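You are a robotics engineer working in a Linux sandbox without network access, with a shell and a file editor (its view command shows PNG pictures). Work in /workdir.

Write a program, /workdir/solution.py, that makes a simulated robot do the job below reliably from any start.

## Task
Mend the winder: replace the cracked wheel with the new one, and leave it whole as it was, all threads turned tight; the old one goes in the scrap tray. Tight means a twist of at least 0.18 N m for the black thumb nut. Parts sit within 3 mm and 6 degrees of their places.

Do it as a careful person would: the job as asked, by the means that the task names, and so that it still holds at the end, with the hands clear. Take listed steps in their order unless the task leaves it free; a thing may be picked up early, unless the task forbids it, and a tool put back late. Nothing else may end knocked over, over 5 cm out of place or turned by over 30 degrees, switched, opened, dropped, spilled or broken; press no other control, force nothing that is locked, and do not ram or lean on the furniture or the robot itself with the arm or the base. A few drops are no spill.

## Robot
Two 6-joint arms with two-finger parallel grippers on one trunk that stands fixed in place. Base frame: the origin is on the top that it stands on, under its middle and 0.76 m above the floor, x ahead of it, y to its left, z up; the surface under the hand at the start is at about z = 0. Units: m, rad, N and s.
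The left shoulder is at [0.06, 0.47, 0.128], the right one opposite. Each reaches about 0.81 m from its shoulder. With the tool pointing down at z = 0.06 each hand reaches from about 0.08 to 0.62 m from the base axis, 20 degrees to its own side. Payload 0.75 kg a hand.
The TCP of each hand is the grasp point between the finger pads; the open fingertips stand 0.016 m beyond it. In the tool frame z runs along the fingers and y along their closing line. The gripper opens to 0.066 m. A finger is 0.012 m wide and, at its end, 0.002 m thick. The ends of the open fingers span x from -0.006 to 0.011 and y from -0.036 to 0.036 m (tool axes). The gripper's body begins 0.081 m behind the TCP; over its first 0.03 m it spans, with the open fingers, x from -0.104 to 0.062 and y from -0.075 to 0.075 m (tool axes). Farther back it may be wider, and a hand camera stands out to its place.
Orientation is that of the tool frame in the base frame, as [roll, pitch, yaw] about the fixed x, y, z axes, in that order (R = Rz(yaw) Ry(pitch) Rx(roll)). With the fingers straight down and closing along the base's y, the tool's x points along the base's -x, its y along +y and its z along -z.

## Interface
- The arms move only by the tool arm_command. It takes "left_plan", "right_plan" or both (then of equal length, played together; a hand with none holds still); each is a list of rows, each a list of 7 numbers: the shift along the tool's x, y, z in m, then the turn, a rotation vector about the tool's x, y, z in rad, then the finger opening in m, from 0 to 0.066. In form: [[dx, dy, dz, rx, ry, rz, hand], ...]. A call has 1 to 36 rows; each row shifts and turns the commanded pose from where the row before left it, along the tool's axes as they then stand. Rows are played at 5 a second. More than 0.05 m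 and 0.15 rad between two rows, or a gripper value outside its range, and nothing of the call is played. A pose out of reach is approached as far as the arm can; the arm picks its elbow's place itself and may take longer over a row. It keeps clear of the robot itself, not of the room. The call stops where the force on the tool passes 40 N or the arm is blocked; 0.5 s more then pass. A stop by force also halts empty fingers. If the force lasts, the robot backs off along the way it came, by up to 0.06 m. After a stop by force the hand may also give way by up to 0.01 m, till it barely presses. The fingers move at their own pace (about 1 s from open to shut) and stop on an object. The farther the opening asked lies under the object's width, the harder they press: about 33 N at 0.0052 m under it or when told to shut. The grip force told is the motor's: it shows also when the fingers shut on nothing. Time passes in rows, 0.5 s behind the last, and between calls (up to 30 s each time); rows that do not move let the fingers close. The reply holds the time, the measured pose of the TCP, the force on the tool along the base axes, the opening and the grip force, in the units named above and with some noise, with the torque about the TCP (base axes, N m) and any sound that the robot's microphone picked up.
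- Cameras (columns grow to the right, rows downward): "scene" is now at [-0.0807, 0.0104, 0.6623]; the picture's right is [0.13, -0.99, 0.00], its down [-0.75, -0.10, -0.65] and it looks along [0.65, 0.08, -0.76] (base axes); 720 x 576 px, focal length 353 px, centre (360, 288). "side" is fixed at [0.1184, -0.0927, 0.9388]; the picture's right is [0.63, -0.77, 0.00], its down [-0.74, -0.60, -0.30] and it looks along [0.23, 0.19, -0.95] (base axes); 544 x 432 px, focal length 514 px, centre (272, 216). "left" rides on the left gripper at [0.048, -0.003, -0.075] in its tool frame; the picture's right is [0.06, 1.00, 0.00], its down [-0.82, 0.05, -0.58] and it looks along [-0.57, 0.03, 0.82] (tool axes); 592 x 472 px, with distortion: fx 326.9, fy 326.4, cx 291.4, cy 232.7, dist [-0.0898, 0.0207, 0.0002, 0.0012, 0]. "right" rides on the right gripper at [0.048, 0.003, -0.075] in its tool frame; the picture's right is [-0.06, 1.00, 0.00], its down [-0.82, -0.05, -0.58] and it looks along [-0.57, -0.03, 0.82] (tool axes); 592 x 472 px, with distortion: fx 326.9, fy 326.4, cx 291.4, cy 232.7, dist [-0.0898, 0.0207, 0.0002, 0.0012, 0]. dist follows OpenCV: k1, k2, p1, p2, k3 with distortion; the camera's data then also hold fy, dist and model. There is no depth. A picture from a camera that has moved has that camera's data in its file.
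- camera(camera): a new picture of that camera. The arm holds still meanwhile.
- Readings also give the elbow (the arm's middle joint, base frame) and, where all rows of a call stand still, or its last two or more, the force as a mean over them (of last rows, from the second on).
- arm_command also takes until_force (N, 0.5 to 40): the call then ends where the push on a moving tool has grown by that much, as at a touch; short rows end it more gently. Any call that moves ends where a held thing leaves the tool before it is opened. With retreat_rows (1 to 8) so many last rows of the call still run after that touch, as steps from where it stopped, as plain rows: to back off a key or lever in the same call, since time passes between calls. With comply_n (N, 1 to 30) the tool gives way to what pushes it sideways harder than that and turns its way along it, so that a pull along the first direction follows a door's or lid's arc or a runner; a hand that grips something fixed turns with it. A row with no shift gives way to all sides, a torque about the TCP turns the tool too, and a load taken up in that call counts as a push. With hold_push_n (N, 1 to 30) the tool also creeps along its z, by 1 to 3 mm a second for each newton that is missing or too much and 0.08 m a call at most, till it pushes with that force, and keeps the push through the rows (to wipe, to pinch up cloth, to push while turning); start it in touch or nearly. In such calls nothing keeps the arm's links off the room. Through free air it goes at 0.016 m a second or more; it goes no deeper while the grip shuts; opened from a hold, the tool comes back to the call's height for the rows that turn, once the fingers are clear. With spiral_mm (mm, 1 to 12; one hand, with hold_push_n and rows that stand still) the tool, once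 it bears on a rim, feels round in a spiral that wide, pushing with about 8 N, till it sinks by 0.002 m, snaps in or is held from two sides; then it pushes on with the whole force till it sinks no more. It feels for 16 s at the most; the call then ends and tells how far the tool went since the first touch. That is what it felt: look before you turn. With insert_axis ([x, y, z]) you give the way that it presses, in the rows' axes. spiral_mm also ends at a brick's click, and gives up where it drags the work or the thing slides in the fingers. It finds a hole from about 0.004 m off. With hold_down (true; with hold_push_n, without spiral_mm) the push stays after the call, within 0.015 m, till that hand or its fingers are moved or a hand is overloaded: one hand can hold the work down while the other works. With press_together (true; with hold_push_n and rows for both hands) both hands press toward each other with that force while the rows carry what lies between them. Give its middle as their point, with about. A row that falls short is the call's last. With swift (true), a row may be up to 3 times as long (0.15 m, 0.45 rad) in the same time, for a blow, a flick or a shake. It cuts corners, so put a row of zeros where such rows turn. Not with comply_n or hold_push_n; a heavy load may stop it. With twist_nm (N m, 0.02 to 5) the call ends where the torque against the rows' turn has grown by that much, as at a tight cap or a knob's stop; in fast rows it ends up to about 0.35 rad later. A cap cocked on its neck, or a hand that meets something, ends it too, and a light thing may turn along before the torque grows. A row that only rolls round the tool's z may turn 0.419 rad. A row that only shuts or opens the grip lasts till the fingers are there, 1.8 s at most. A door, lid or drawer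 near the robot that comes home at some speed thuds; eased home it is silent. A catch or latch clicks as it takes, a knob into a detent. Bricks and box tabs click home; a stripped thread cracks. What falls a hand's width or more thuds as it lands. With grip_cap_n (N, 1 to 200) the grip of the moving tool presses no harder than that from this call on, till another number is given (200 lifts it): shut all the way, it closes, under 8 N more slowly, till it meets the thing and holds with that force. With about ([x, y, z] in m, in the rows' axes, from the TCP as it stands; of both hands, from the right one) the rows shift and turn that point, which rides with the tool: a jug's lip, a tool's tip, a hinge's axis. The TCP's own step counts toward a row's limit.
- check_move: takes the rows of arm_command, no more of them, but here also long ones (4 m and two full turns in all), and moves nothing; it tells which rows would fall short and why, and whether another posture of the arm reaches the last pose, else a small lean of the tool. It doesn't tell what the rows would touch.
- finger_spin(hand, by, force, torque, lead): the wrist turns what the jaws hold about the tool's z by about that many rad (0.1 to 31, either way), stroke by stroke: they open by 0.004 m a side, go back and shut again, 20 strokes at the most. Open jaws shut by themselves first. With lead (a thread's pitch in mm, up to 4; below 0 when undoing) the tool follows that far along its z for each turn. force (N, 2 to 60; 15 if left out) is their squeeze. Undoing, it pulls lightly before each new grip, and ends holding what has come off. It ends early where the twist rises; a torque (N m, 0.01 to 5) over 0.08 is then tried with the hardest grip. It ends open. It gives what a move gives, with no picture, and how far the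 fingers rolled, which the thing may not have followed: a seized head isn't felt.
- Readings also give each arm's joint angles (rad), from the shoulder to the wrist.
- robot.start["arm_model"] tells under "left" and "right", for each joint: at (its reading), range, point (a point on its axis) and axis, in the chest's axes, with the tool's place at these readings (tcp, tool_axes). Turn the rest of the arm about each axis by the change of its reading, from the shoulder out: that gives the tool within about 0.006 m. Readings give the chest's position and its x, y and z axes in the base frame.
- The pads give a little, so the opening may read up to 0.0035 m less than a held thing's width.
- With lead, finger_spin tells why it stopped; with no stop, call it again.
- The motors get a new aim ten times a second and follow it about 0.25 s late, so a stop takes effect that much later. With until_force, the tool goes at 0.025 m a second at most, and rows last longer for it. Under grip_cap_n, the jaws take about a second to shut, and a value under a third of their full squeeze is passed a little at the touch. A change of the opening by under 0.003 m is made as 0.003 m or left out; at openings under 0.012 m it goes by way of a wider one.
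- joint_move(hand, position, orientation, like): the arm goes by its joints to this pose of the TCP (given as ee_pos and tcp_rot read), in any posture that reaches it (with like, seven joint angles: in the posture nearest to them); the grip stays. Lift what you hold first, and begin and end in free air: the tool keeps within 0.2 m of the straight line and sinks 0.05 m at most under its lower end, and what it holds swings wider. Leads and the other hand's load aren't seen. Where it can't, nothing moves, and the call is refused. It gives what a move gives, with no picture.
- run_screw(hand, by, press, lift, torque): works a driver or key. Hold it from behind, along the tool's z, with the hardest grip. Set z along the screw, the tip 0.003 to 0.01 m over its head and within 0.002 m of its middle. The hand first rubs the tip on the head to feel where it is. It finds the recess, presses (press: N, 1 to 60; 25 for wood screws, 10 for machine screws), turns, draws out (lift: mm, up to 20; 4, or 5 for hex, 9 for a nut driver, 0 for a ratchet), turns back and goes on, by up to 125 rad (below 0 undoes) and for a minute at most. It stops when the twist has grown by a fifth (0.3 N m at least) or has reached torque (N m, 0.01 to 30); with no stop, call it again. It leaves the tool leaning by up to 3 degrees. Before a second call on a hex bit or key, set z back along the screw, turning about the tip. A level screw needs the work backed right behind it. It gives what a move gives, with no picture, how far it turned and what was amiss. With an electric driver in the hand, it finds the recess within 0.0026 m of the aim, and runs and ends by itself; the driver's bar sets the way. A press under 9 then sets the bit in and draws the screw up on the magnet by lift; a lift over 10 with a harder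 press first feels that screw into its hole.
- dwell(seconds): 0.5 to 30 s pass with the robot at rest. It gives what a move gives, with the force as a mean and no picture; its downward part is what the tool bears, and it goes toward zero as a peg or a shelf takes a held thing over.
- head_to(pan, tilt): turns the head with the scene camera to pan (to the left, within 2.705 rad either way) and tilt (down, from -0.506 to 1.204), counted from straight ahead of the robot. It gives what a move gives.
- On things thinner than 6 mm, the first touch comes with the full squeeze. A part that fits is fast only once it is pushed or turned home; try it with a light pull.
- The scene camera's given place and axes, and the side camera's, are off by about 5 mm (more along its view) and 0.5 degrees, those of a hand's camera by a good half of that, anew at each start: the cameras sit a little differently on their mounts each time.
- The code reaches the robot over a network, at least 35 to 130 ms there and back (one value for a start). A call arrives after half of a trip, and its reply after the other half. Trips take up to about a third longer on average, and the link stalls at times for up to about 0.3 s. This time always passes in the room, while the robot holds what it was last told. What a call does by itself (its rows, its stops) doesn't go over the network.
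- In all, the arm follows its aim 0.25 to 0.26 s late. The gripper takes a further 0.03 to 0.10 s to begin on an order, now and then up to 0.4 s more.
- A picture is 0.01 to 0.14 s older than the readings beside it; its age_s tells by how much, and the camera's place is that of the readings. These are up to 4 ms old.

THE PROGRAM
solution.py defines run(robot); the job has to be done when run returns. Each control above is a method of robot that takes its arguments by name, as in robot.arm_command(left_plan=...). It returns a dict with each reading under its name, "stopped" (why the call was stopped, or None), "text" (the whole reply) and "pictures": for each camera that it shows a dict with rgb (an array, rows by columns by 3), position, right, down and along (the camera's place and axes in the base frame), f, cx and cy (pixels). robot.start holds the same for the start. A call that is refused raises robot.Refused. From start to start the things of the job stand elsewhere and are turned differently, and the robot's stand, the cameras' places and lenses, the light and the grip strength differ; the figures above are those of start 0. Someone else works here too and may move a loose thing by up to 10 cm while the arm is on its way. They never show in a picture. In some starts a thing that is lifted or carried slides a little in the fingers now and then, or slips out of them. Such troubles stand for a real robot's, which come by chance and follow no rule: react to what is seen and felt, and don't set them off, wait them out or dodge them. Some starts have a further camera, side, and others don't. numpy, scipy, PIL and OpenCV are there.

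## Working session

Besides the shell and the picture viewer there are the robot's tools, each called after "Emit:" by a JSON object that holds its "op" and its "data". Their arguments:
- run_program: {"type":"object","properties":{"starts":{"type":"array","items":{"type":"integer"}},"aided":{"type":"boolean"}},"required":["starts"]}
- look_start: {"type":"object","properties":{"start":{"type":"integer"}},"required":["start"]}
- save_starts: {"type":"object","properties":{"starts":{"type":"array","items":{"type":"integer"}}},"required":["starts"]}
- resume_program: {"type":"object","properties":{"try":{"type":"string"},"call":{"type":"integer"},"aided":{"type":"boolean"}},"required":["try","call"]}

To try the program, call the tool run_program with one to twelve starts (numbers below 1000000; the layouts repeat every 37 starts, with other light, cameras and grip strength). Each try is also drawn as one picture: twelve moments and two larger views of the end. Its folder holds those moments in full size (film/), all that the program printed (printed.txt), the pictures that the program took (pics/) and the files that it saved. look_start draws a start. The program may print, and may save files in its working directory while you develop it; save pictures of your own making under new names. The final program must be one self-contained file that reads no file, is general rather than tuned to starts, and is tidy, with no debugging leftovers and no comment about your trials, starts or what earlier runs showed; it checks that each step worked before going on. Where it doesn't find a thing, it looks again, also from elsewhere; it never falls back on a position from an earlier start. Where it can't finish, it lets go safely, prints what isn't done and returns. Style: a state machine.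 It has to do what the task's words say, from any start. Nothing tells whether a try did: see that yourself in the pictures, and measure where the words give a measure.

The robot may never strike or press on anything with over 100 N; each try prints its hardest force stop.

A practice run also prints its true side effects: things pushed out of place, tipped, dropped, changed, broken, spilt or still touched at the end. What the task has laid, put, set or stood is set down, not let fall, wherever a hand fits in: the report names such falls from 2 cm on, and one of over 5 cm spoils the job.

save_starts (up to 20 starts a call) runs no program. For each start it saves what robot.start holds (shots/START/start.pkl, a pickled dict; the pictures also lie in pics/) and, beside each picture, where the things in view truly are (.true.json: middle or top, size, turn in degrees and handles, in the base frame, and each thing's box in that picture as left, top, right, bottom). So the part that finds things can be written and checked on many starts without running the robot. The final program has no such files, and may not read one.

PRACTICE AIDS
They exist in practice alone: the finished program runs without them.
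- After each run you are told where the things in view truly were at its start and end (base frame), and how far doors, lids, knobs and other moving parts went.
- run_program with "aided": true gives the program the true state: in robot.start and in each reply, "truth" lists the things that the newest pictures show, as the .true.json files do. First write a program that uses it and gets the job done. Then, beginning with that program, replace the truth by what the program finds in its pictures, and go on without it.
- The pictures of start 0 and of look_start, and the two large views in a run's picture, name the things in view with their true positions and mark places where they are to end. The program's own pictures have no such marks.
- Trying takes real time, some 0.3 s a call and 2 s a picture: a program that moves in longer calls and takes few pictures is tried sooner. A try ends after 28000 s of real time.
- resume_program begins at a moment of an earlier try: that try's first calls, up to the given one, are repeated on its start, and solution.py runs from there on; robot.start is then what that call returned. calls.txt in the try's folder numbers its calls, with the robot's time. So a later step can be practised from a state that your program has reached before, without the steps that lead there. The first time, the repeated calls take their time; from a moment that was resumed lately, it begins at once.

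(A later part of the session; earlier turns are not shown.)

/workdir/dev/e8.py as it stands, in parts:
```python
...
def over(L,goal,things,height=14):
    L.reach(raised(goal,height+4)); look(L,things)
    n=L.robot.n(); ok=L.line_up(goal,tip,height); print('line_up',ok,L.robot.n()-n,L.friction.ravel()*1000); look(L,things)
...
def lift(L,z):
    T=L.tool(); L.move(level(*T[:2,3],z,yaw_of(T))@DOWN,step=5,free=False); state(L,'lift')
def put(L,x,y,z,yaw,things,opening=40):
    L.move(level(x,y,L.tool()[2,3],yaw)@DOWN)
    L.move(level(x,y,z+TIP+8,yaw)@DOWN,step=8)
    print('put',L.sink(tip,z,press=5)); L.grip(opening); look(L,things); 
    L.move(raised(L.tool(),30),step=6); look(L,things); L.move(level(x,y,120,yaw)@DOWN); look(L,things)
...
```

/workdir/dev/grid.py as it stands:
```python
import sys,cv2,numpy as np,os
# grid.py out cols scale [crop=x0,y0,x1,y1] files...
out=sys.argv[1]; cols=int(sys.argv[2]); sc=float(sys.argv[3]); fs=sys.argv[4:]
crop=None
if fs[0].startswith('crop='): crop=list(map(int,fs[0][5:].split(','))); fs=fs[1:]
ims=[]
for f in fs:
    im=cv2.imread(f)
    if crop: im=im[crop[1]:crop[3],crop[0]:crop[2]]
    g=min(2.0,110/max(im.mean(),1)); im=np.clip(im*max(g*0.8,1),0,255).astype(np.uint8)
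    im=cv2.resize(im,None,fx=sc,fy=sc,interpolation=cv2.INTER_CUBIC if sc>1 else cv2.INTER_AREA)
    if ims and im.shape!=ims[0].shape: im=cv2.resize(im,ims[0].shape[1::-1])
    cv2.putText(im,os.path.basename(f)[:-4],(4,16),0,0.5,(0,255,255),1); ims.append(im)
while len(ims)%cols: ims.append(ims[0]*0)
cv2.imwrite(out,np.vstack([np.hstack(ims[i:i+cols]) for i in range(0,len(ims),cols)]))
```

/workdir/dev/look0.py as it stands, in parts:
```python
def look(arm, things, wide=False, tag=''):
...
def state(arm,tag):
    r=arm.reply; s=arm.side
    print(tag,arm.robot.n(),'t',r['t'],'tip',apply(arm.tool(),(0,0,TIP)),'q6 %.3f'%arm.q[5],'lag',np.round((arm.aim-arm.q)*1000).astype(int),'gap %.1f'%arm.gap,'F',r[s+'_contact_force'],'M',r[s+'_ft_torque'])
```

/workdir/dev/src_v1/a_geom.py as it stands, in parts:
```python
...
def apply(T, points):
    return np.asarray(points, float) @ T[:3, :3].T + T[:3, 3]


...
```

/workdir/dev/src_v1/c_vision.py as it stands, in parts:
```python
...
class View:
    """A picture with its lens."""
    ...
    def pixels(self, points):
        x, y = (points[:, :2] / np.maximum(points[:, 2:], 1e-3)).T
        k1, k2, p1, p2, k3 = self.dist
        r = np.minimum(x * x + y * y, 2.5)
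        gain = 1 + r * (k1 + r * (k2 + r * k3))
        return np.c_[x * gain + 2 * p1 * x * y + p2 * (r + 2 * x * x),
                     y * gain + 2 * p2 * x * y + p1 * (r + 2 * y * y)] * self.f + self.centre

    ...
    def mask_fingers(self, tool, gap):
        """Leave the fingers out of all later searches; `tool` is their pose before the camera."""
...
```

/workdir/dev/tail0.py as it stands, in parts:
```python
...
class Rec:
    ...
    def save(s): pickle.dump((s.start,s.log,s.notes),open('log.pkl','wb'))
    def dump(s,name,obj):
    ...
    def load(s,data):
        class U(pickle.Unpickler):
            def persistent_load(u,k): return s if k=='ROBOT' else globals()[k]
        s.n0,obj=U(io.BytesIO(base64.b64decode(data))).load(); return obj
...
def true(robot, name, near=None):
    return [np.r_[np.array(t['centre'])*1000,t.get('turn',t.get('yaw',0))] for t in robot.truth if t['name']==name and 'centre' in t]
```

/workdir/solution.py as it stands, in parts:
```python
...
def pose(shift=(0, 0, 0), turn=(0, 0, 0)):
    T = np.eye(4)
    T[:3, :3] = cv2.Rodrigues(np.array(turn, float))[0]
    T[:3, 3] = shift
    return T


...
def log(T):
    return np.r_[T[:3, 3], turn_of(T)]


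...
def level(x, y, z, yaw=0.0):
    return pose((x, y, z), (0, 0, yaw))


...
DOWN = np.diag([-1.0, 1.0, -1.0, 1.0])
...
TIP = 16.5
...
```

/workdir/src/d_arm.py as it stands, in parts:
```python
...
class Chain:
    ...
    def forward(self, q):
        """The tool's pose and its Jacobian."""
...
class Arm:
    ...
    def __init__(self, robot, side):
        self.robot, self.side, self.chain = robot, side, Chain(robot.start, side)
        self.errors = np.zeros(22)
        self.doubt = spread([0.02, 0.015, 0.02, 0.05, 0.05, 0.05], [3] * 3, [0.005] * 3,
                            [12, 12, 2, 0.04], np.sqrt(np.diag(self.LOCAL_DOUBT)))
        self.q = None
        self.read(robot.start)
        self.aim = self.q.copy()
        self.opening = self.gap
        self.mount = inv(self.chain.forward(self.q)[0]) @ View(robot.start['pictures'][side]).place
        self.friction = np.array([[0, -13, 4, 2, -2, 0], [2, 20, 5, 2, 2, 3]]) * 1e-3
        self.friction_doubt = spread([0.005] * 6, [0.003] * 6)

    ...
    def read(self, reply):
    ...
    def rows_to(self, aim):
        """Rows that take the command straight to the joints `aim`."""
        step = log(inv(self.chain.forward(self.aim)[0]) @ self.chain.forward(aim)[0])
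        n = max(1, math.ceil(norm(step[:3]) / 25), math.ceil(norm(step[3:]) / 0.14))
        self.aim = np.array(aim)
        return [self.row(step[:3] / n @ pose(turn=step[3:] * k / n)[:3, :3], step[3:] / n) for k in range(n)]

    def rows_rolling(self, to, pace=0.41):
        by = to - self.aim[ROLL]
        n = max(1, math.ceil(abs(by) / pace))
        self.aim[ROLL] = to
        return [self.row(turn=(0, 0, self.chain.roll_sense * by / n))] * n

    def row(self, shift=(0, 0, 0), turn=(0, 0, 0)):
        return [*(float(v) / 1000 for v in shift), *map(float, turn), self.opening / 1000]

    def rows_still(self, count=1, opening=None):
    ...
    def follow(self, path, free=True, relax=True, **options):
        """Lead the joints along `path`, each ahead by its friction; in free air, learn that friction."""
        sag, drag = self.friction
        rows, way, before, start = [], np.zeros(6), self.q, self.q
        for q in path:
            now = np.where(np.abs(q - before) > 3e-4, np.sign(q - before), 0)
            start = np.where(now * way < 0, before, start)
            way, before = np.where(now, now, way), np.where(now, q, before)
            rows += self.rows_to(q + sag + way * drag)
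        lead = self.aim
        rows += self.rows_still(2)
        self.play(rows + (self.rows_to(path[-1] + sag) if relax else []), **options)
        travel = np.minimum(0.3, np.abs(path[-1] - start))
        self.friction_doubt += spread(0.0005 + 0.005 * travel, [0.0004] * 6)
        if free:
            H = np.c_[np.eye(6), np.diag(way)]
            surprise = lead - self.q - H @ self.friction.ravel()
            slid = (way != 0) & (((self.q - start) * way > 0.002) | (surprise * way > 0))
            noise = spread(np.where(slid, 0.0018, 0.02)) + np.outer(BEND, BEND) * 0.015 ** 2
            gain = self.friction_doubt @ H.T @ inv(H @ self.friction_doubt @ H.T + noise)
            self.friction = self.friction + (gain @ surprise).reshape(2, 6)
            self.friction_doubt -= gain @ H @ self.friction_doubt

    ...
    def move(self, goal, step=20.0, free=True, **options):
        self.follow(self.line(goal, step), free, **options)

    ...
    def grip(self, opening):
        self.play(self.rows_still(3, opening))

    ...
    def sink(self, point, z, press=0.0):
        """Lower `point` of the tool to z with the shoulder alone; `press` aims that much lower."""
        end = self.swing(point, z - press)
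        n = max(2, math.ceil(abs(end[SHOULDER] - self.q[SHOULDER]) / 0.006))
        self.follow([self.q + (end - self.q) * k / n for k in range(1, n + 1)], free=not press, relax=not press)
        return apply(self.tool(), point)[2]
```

View /workdir/dev/a.png

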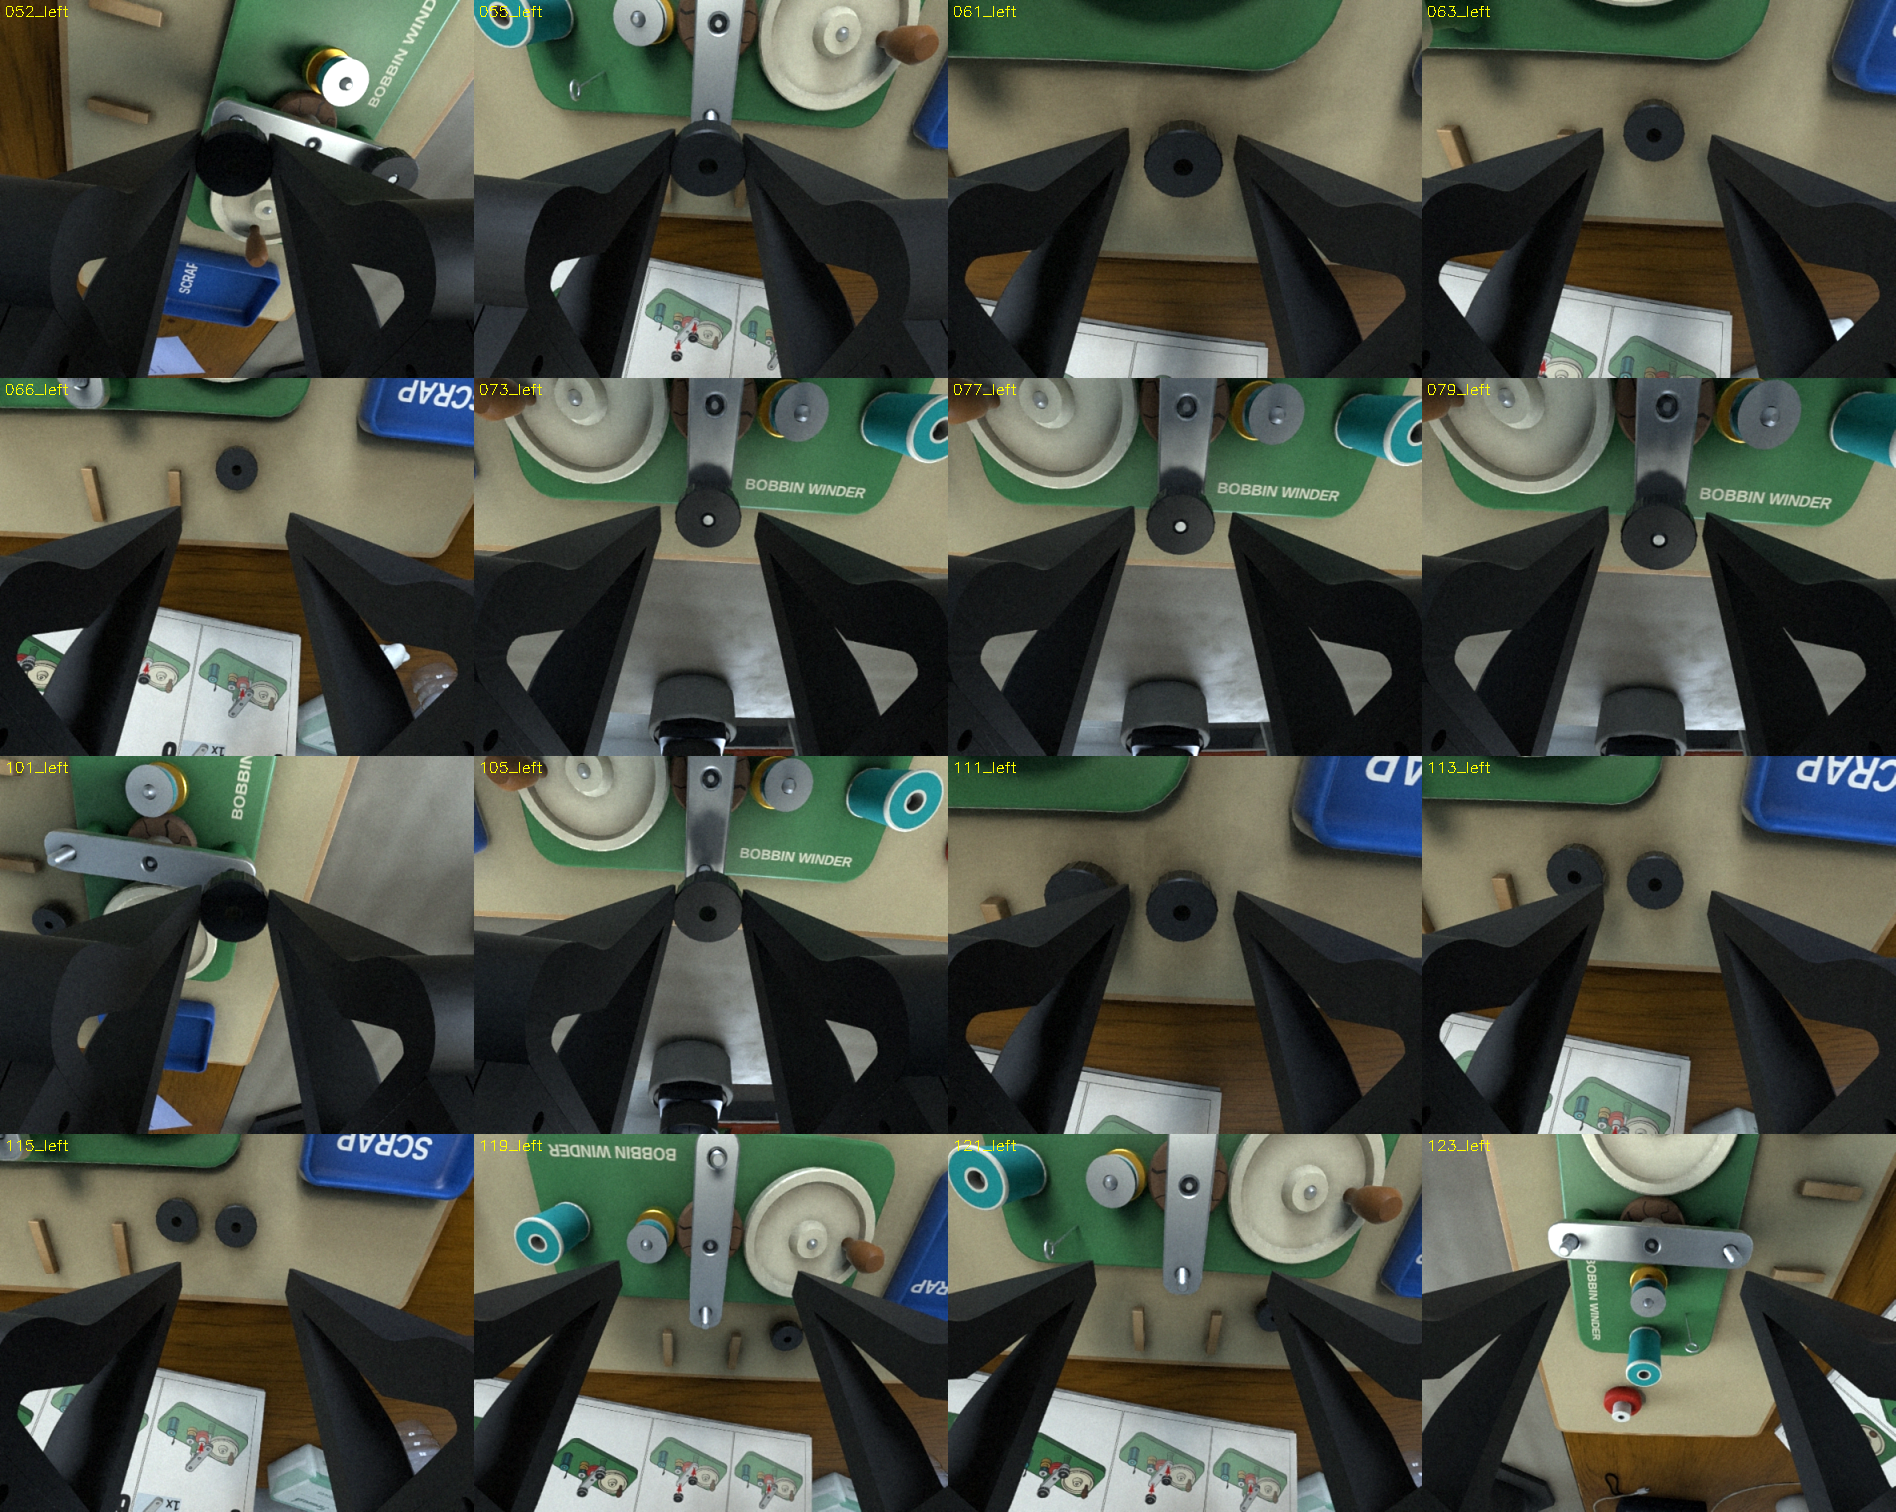

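View /workdir/dev/b.png

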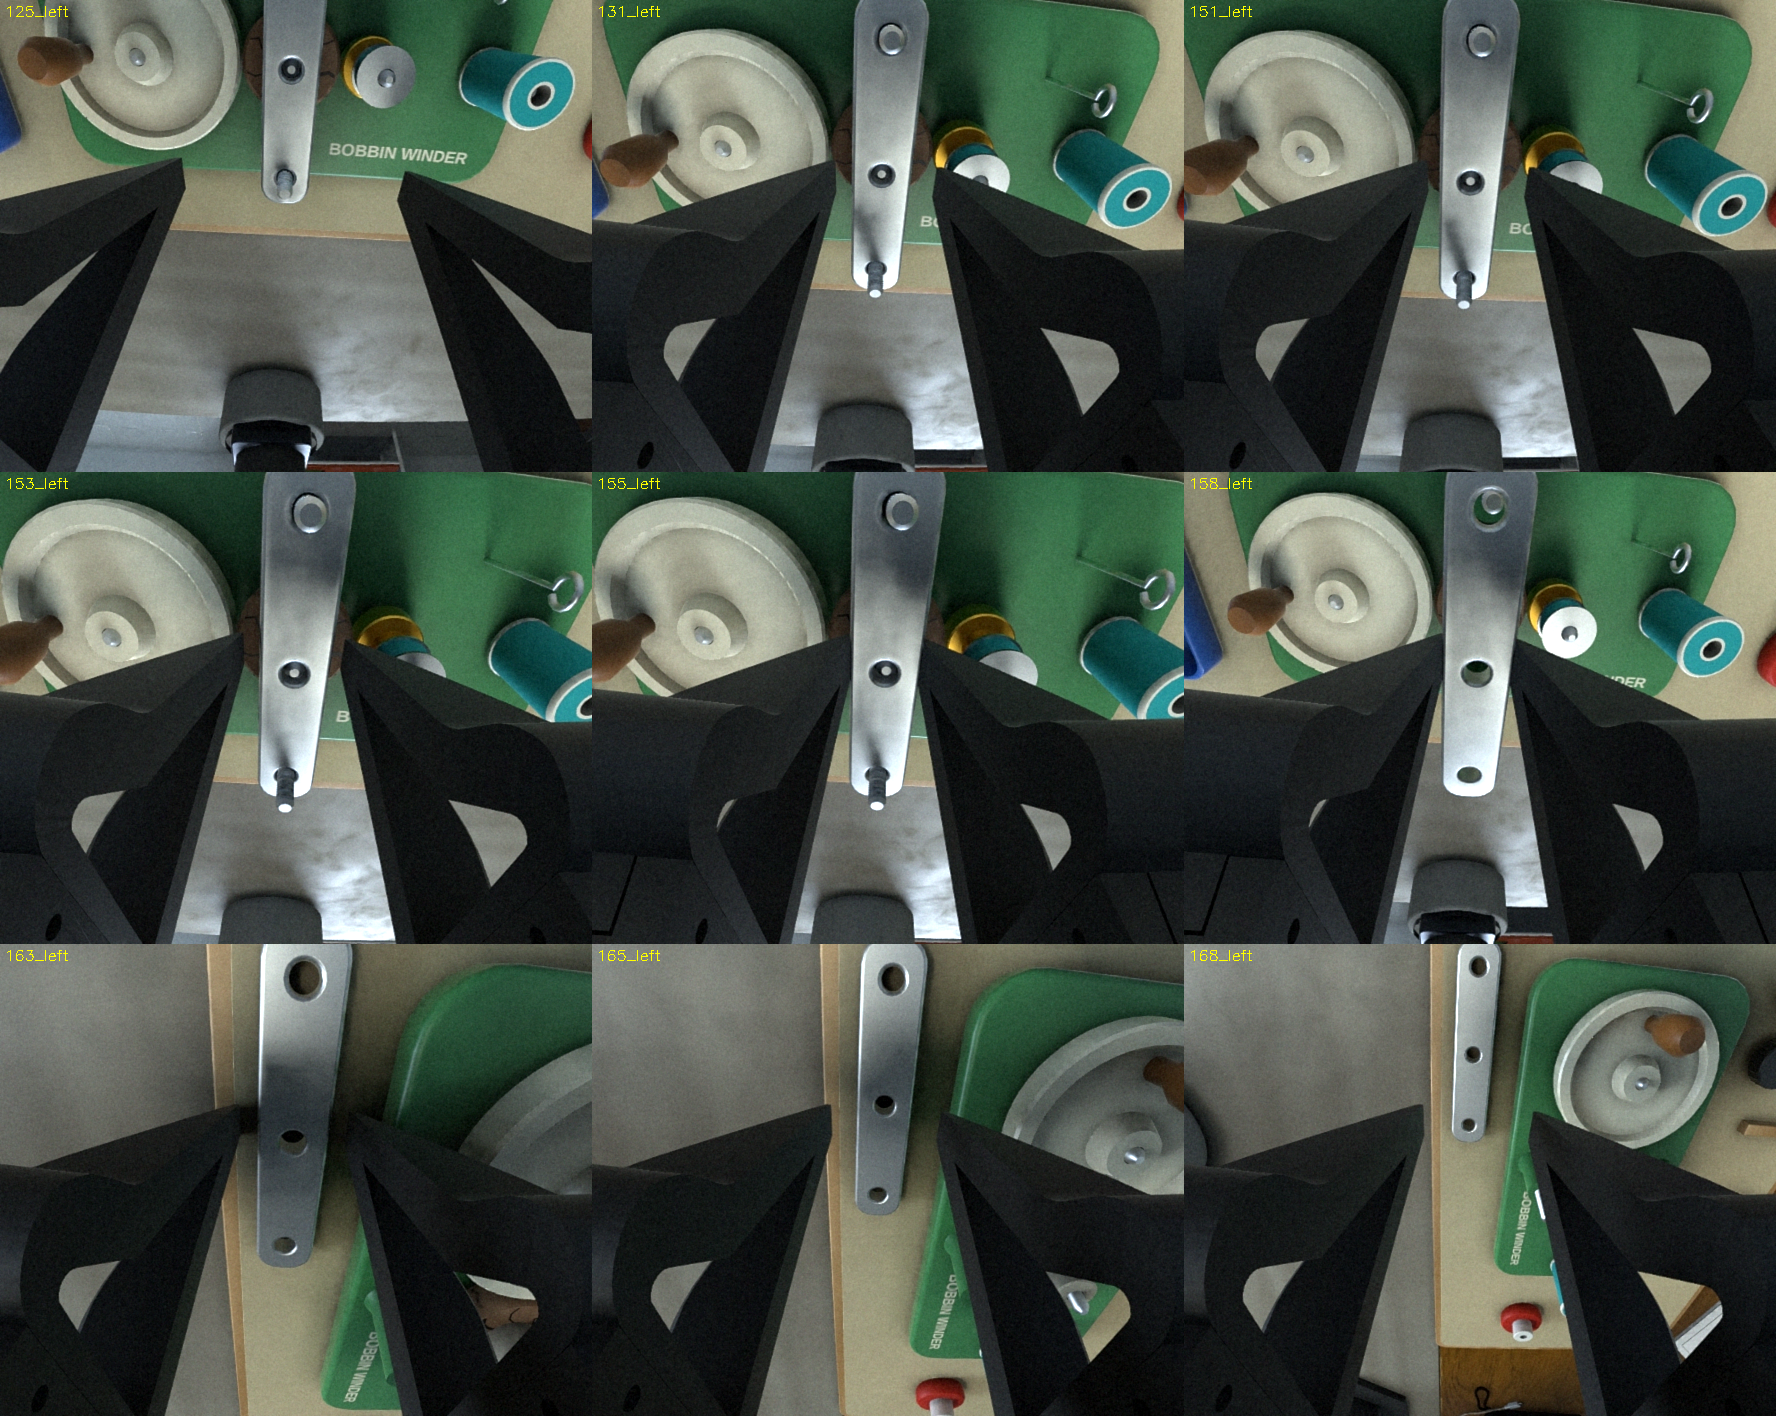

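```bash
cd /workdir; python - <<'E'
s=open('src/d_arm.py').read()
s=s.replace('''        step = log(inv(self.chain.forward(self.aim)[0]) @ self.chain.forward(aim)[0])
''','''        step = log(inv(self.command) @ self.chain.forward(aim)[0])
''')
s=s.replace("        return [self.row(turn=(0, 0, self.chain.roll_sense * by / n))] * n","        return [self.row(turn=(0, 0, self.chain.roll_sense * by / n)) for _ in range(n)]")
s=s.replace("""    def row(self, shift=(0, 0, 0), turn=(0, 0, 0)):
""","""    def row(self, shift=(0, 0, 0), turn=(0, 0, 0)):
        self.command = self.command @ pose(shift, turn)
""")
s=s.replace("        self.aim = self.q.copy()\n        self.opening","        self.aim, self.command = self.q.copy(), self.chain.forward(self.q)[0]\n        self.opening")
s=s.replace("        self.aim = self.q.copy()\n        self.friction_doubt","        self.aim, self.command = self.q.copy(), self.chain.forward(self.q)[0]\n        self.friction_doubt")
s=s.replace("        lead = self.aim\n","        lead = self.aim.copy()\n")
open('src/d_arm.py','w').write(s)
E
cat > dev/mk.sh <<'E'
#!/bin/bash
# mk.sh experiment.py [checkpoint.pkl]
cd /workdir
cat src/[a-d]_*.py dev/tail0.py dev/look0.py > solution.py
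[ -n "$2" ] && echo "CP='$(base64 -w0 $2)'" >> solution.py
cat $1 >> solution.py
E
chmod +x dev/mk.sh; ls runs/010_start0/cp*
sed '/^def run/,$d' dev/e8.py > dev/e9.py; cat >> dev/e9.py <<'E'
def run(robot):
    R=Rec(robot)
    try:
        L,B,things=R.load(CP)
        for a in (L,B): a.command=a.chain.forward(a.aim)[0]
        L.grip(66)
        for p in [(0,0,115,0),(0,0,110,-1.57),(30,0,110,-2.3),(-30,0,110,-3.6),(0,0,110,1.57)]:
            L.move(level(*p)@DOWN); look(L,things)
        L.grip(28)
        goal=level(0,0,40+TIP,math.pi/2)@DOWN
        over(L,goal,things,18); print('sink',L.sink(tip,40)); look(L,things)
        L.grip(0); state(L,'grip'); look(L,things); things=[]
        lift(L,118); look(L,things); R.dump('wheel_up',(L,B,things))
        put(L,5,195,13+14,math.pi/2,things,32); print(true(R,'cracked wheel'))
        L.grip(66)
        for p in [(0,0,115,0),(0,0,105,-1.57),(25,0,105,-2.3),(-25,0,105,-3.6),(0,0,100,1.57),(0,15,100,0.8),(-20,0,100,0)]:
            L.move(level(*p)@DOWN); look(L,things)
        L.move(level(-60,300,180,0)@DOWN)
        B.move(level(-10,-60,170)@DOWN); look(B,things,True)
        B.move(level(0,-10,135,1.5)@DOWN); look(B,things,True)
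        for p in [(-20,-120,130,0),(-20,-185,100,0),(-20,-185,80,1.57),(-20,-185,75,-1.57),(-20,-185,75,-.8)]:
            B.move(level(*p)@DOWN); look(B,things)
        R.dump('over_new',(L,B,things))
    finally: R.save()
E
dev/mk.sh dev/e9.py runs/010_start0/cp_136_bridge_off.pkl; ls -la solution.py
```

```text
runs/010_start0/cp_023_at_nut.pkl
runs/010_start0/cp_041_up.pkl
runs/010_start0/cp_061_at_nut.pkl
runs/010_start0/cp_080_up.pkl
runs/010_start0/cp_089_nuts_off.pkl
runs/010_start0/cp_127_bridge_up.pkl
runs/010_start0/cp_136_bridge_off.pkl
-rw-r--r-- 1 agent agent 86382 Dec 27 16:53 solution.py
```

Emit:
{"op": "resume_program", "data": {"try": "010_start0", "call": 136, "aided": true}}

```text
start 0: the program ran to its end; ended at 481 s after 88 calls; force stops 0; side effects: none; picture: runs/011_start0/film.png
truly, at the start (base frame, m): crank wheel middle [0.315, 0.061, 0.047], turned -90.0 degrees; winder spindle middle [0.315, -0.033, 0.046], turned -90.0 degrees; teal bobbin middle [0.315, -0.033, 0.056], turned -90.0 degrees; teal cotton reel middle [0.315, -0.088, 0.046], turned -90.0 degrees; new wheel middle [0.295, -0.185, 0.022], turned -90.0 degrees; steel bridge middle [0.315, 0.0, 0.056], turned -90.0 degrees; black thumb nut middle [0.274, 0.0, 0.067], turned -90.0 degrees; black thumb nut middle [0.356, 0.0, 0.067], turned -90.0 degrees; cracked wheel middle [0.315, 0.0, 0.039], turned -90.0 degrees; scrap tray top [0.32, 0.195, 0.013], turned -90.0 degrees; scrap tray middle [0.32, 0.195, 0.02], turned -90.0 degrees; bobbin winder middle [0.315, 0.0, 0.042], turned -90.0 degrees; beige work board middle [0.34, 0.0, 0.012], turned -90.0 degrees; leaflet middle [0.63, -0.071, 0.133], turned -103.0 degrees; wrist strap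 middle [0.276, -0.43, 0.002]; charging cable plug middle [0.325, -0.448, 0.003], turned -54.0 degrees
truly, at the end (base frame, m): crank wheel middle [0.315, 0.061, 0.047], turned -90.0 degrees; winder spindle middle [0.315, -0.033, 0.046], turned -90.0 degrees; teal bobbin middle [0.315, -0.033, 0.056], turned -90.0 degrees; teal cotton reel middle [0.315, -0.088, 0.046], turned -90.0 degrees; new wheel middle [0.295, -0.185, 0.022], turned -90.0 degrees; steel bridge middle [0.233, 0.062, 0.013], turned 0.0 degrees; black thumb nut middle [0.405, 0.11, 0.016], turned -110.0 degrees; black thumb nut middle [0.403, 0.072, 0.016], turned -112.0 degrees; cracked wheel middle [0.316, 0.195, 0.026], turned -89.0 degrees; scrap tray top [0.32, 0.195, 0.013], turned -90.0 degrees; bobbin winder middle [0.315, 0.0, 0.042], turned -90.0 degrees; beige work board middle [0.34, 0.0, 0.012], turned -90.0 degrees; scrap tray middle [0.32, 0.195, 0.02], turned -90.0 degrees; wrist strap middle [0.276, -0.43, 0.002]; charging cable plug middle [0.325, -0.448, 0.003], turned -54.0 degrees; handwritten list middle [0.394, 0.477, 0.0], its own corners [[0.267, 0.491, 0.0], [0.338, 0.362, 0.0], [0.522, 0.462, 0.0], [0.451, 0.592, 0.0]], 100% lying open
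truly, parts that move: blue door tag turns from -35 (shut) to 35 (open) degrees: -0 at the start, -0 to -0 on the way, -0 at the end
45] tilt [-0.03 -0.21]
 pic 151 share 0.86 152 jump [ 0.34 -0.04 -0.27] tool [ 1.5  -1.26 77.94] tilt [ 0.06 -0.2 ]
line_up False 26 [ -3.83 -16.51  11.19   6.36  -3.5  -18.02   3.79  22.75   3.08   3.6   -0.65   3.9 ]
 pic 178 share 0.87 157 jump [ 0.06 -0.17  0.1 ] tool [ 0.7  -0.81 73.95] tilt [-1.08  1.09]
sink 39.73911337189878
 pic 180 share 0.9 169 jump [0.13 0.03 0.12] tool [-0.44  1.11 56.11] tilt [-0.2  -0.52]
grip 181 t 395.2 tip [-0.05  1.85 39.97] q6 2.642 lag [ -3 -16  10   7  -5 -18] gap 16.6 F [-2.4, 3.9, 0.5] M [-0.15, -0.11, -0.02]
 pic 182 share 0.9 150 jump [0.06 0.09 0.03] tool [-0.18  1.61 56.44] tilt [-0.14 -0.63]
lift 183 t 399.2 tip [ 0.66  1.5  99.45] q6 2.635 lag [ -2 -25  20   5  -9 -15] gap 16.6 F [2.7, -4.5, -0.3] M [0.05, 0.1, -0.03]
 pic 184 share 0.83 132 jump [ 0.04 -0.11  0.11] tool [  0.83   1.41 115.84] tilt [ 0.19 -0.2 ]
put 27.15655062392755
 pic 189 share 0.0 0 jump [0. 0. 0.] tool [  0.48 197.27  43.58] tilt [ 0.95 -0.15]
 pic 191 share 0.0 0 jump [0. 0. 0.] tool [ -2.79 199.87  71.83] tilt [0.95 0.04]
 pic 193 share 0.0 0 jump [0. 0. 0.] tool [  2.02 196.05 117.7 ] tilt [-0.04  0.2 ]
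[array([316., 195.,  26., -89.])]
 pic 196 share 0.95 370 jump [-0.21 -0.05  0.04] tool [  1.92   2.09 114.11] tilt [ 0.44 -0.09]
 pic 198 share 0.91 317 jump [ 0.22  0.01 -0.15] tool [  1.12  -0.06 104.3 ] tilt [-0.19  0.31]
 pic 200 share 0.94 347 jump [-0.4  -0.17  0.24] tool [ 27.7    1.11 103.84] tilt [-0.18  0.08]
 pic 202 share 0.97 369 jump [ 0.23  0.07 -0.22] tool [-24.65  -1.64  99.16] tilt [-0.3  -0.41]
 pic 205 share 0.93 293 jump [-0.    0.15  0.39] tool [ 1.27 -0.01 99.62] tilt [-0.19  0.08]
 pic 207 share 0.86 278 jump [-0.19 -0.42  0.26] tool [ 1.3  12.94 99.88] tilt [-0.05 -0.03]
 pic 209 share 0.88 346 jump [-0.42 -0.07  0.05] tool [-19.62   1.15  98.79] tilt [0.06 0.22]
 pic 212 share 0.81 320 jump [-0.89 -4.86  0.17] tool [-10.16 -66.19 164.07] tilt [-1.67 -0.31]
 pic 214 share 0.97 272 jump [ 0.24 -0.49  1.16] tool [  0.39 -10.08 131.71] tilt [0.91 0.48]
 pic 216 share 0.93 264 jump [-0.88  0.19 -0.76] tool [ -21.24 -119.19  125.27] tilt [-0.78  0.38]
 pic 218 share 0.87 88 jump [-0.17  0.43 -0.06] tool [ -21.06 -182.39  100.25] tilt [ 0.21 -0.02]
 pic 220 share 0.75 175 jump [-0.57 -0.44  0.41] tool [ -19.38 -186.38   82.45] tilt [-0.25 -0.04]
 pic 222 share 0.0 0 jump [0. 0. 0.] tool [ -20.28 -186.17   74.97] tilt [0.18 0.33]
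 pic 224 share 0.0 0 jump [-0.  0.  0.] tool [ -20.93 -184.44   75.27] tilt [0.15 0.07]
```

```bash
cd /workdir; ls runs/011_start0/pics/*.png | tr '\n' ' '; f=$(ls runs/011_start0/pics/*left.png | grep -v 000_); python dev/grid.py dev/a.png 4 0.8 $(echo $f | cut -d' ' -f1-12); python dev/grid.py dev/b.png 4 0.8 $(echo $f | cut -d' ' -f15-21) $(ls runs/011_start0/pics/*right.png | tail -5)
```

```text
runs/011_start0/pics/169_left.png runs/011_start0/pics/172_left.png runs/011_start0/pics/174_left.png runs/011_start0/pics/176_left.png runs/011_start0/pics/179_left.png runs/011_start0/pics/182_left.png runs/011_start0/pics/185_left.png runs/011_start0/pics/215_left.png runs/011_start0/pics/217_left.png runs/011_start0/pics/219_left.png runs/011_start0/pics/221_left.png runs/011_start0/pics/227_left.png runs/011_start0/pics/229_left.png runs/011_start0/pics/231_left.png runs/011_start0/pics/234_left.png runs/011_start0/pics/237_left.png runs/011_start0/pics/239_left.png runs/011_start0/pics/241_left.png runs/011_start0/pics/244_left.png runs/011_start0/pics/246_left.png runs/011_start0/pics/249_left.png runs/011_start0/pics/252_right.png runs/011_start0/pics/254_right.png runs/011_start0/pics/256_right.png runs/011_start0/pics/258_right.png runs/011_start0/pics/261_right.png runs/011_start0/pics/263_right.png runs/011_start0/pics/265_right.png 
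```

View /workdir/dev/a.png

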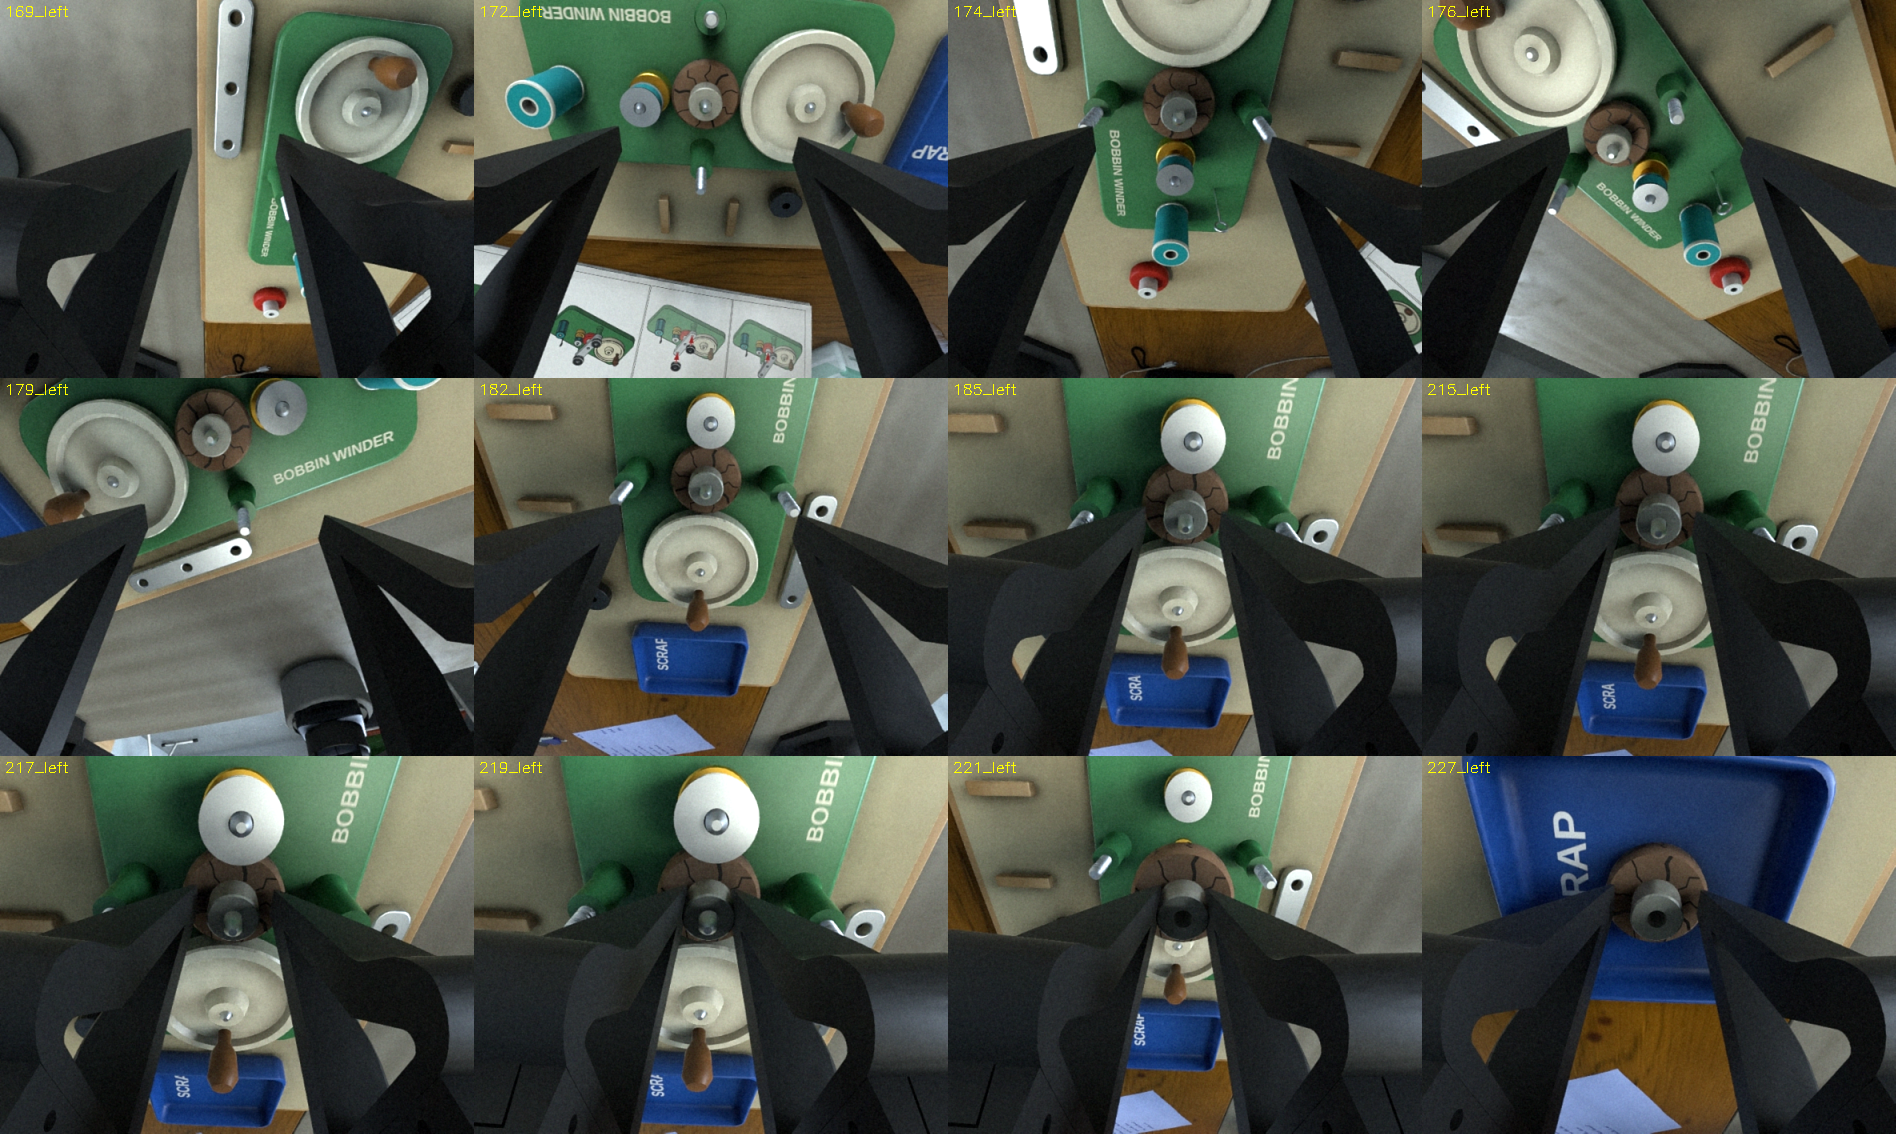

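View /workdir/dev/b.png

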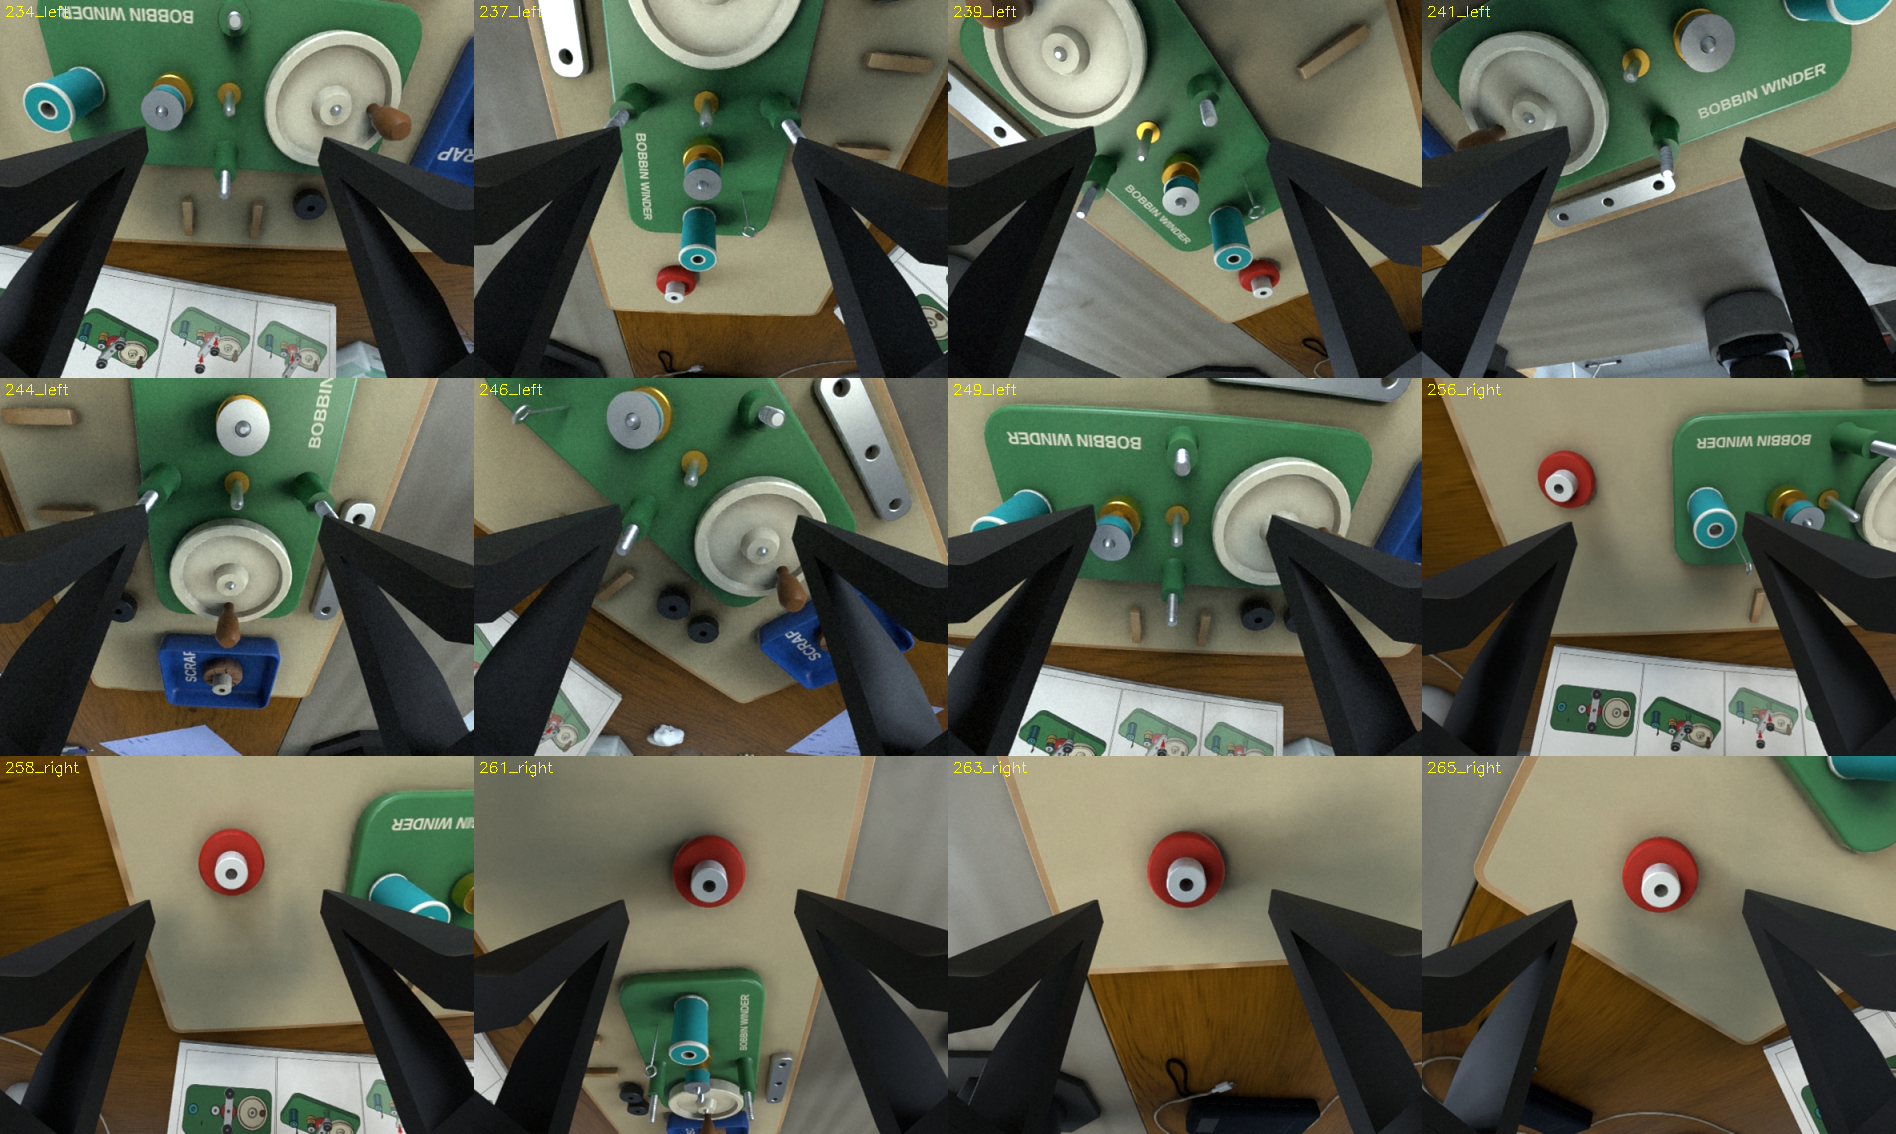

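```bash
cd /workdir; cat > dev/common.py <<'E'
import sys,pickle,glob,os
exec(''.join(open(f).read() for f in sorted(glob.glob('/workdir/src/[a-d]_*.py'))))
np.set_printoptions(precision=2, suppress=True, linewidth=220)
def views(run):
    start,lg,notes=pickle.load(open(glob.glob(f'/workdir/runs/{run}_*')[0]+'/log.pkl','rb'))
    cams=[(i,r) for i,(n,k,r) in enumerate(lg) if n=='camera']
    out={}
    for (i,r),(n,eye,lens,gap) in zip(cams,notes):
        v=View(list(r['pictures'].values())[0]); v.eye,v.lens,v.gap,v.truth=eye,lens,gap,r.get('truth'); v.mask_fingers(inv(lens),gap); out[n]=v
    return out
def circle(x,y,z,r,n=48):
    a=np.arange(n+1)*2*np.pi/n; return np.c_[x+r*np.cos(a),y+r*np.sin(a),np.full(n+1,z)]
def zoom(v,centre,curves,half=40,S=6,T=None,gain=None):
    T=inv(v.eye) if T is None else T
    c=v.pixels(apply(T,[centre]))[0]; o=c-half
    M=np.array([[S,0,-o[0]*S],[0,S,-o[1]*S]],float)
    im=cv2.warpAffine(v.rgb,M,(2*half*S,2*half*S),flags=cv2.INTER_CUBIC)
    im=np.clip(255*(np.clip(im,0,None)/max(np.percentile(im,99),1))**0.7,0,255).astype(np.uint8)[:,:,::-1].copy()
    for cu in curves:
        p=(v.pixels(apply(T,cu))-o)*S
        for q in p: cv2.circle(im,tuple(np.round(q).astype(int)),1,(255,0,255),-1)
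    return im
def sheet(ims,cols,out='/workdir/dev/a.png'):
    while len(ims)%cols: ims.append(ims[0]*0)
    cv2.imwrite(out,np.vstack([np.hstack(ims[i:i+cols]) for i in range(0,len(ims),cols)]))
E
cat > dev/t1.py <<'E'
exec(open('/workdir/dev/common.py').read())
V=views('011'); print(list(V))
ims=[]
for n in (196,198,200,202,205,209):
    v=V[n]
    ims.append(zoom(v,(0,0,42),[circle(0,0,57,2.5,16),circle(0,0,26,2.5,16),circle(0,0,26,7,24)],half=40,S=4))
for x in (-41,41):
  for n in (196,198,200,202,205,209):
    v=V[n]
    ims.append(zoom(v,(x,0,56),[circle(x,0,73,3,16),circle(x,0,52,3,16),circle(x,0,52,8,24),circle(x,0,23,8,24)],half=40,S=4))
sheet(ims,6)
E
python dev/t1.py
```

```text
[139, 141, 143, 145, 148, 151, 178, 180, 182, 184, 189, 191, 193, 196, 198, 200, 202, 205, 207, 209, 212, 214, 216, 218, 220, 222, 224]
```

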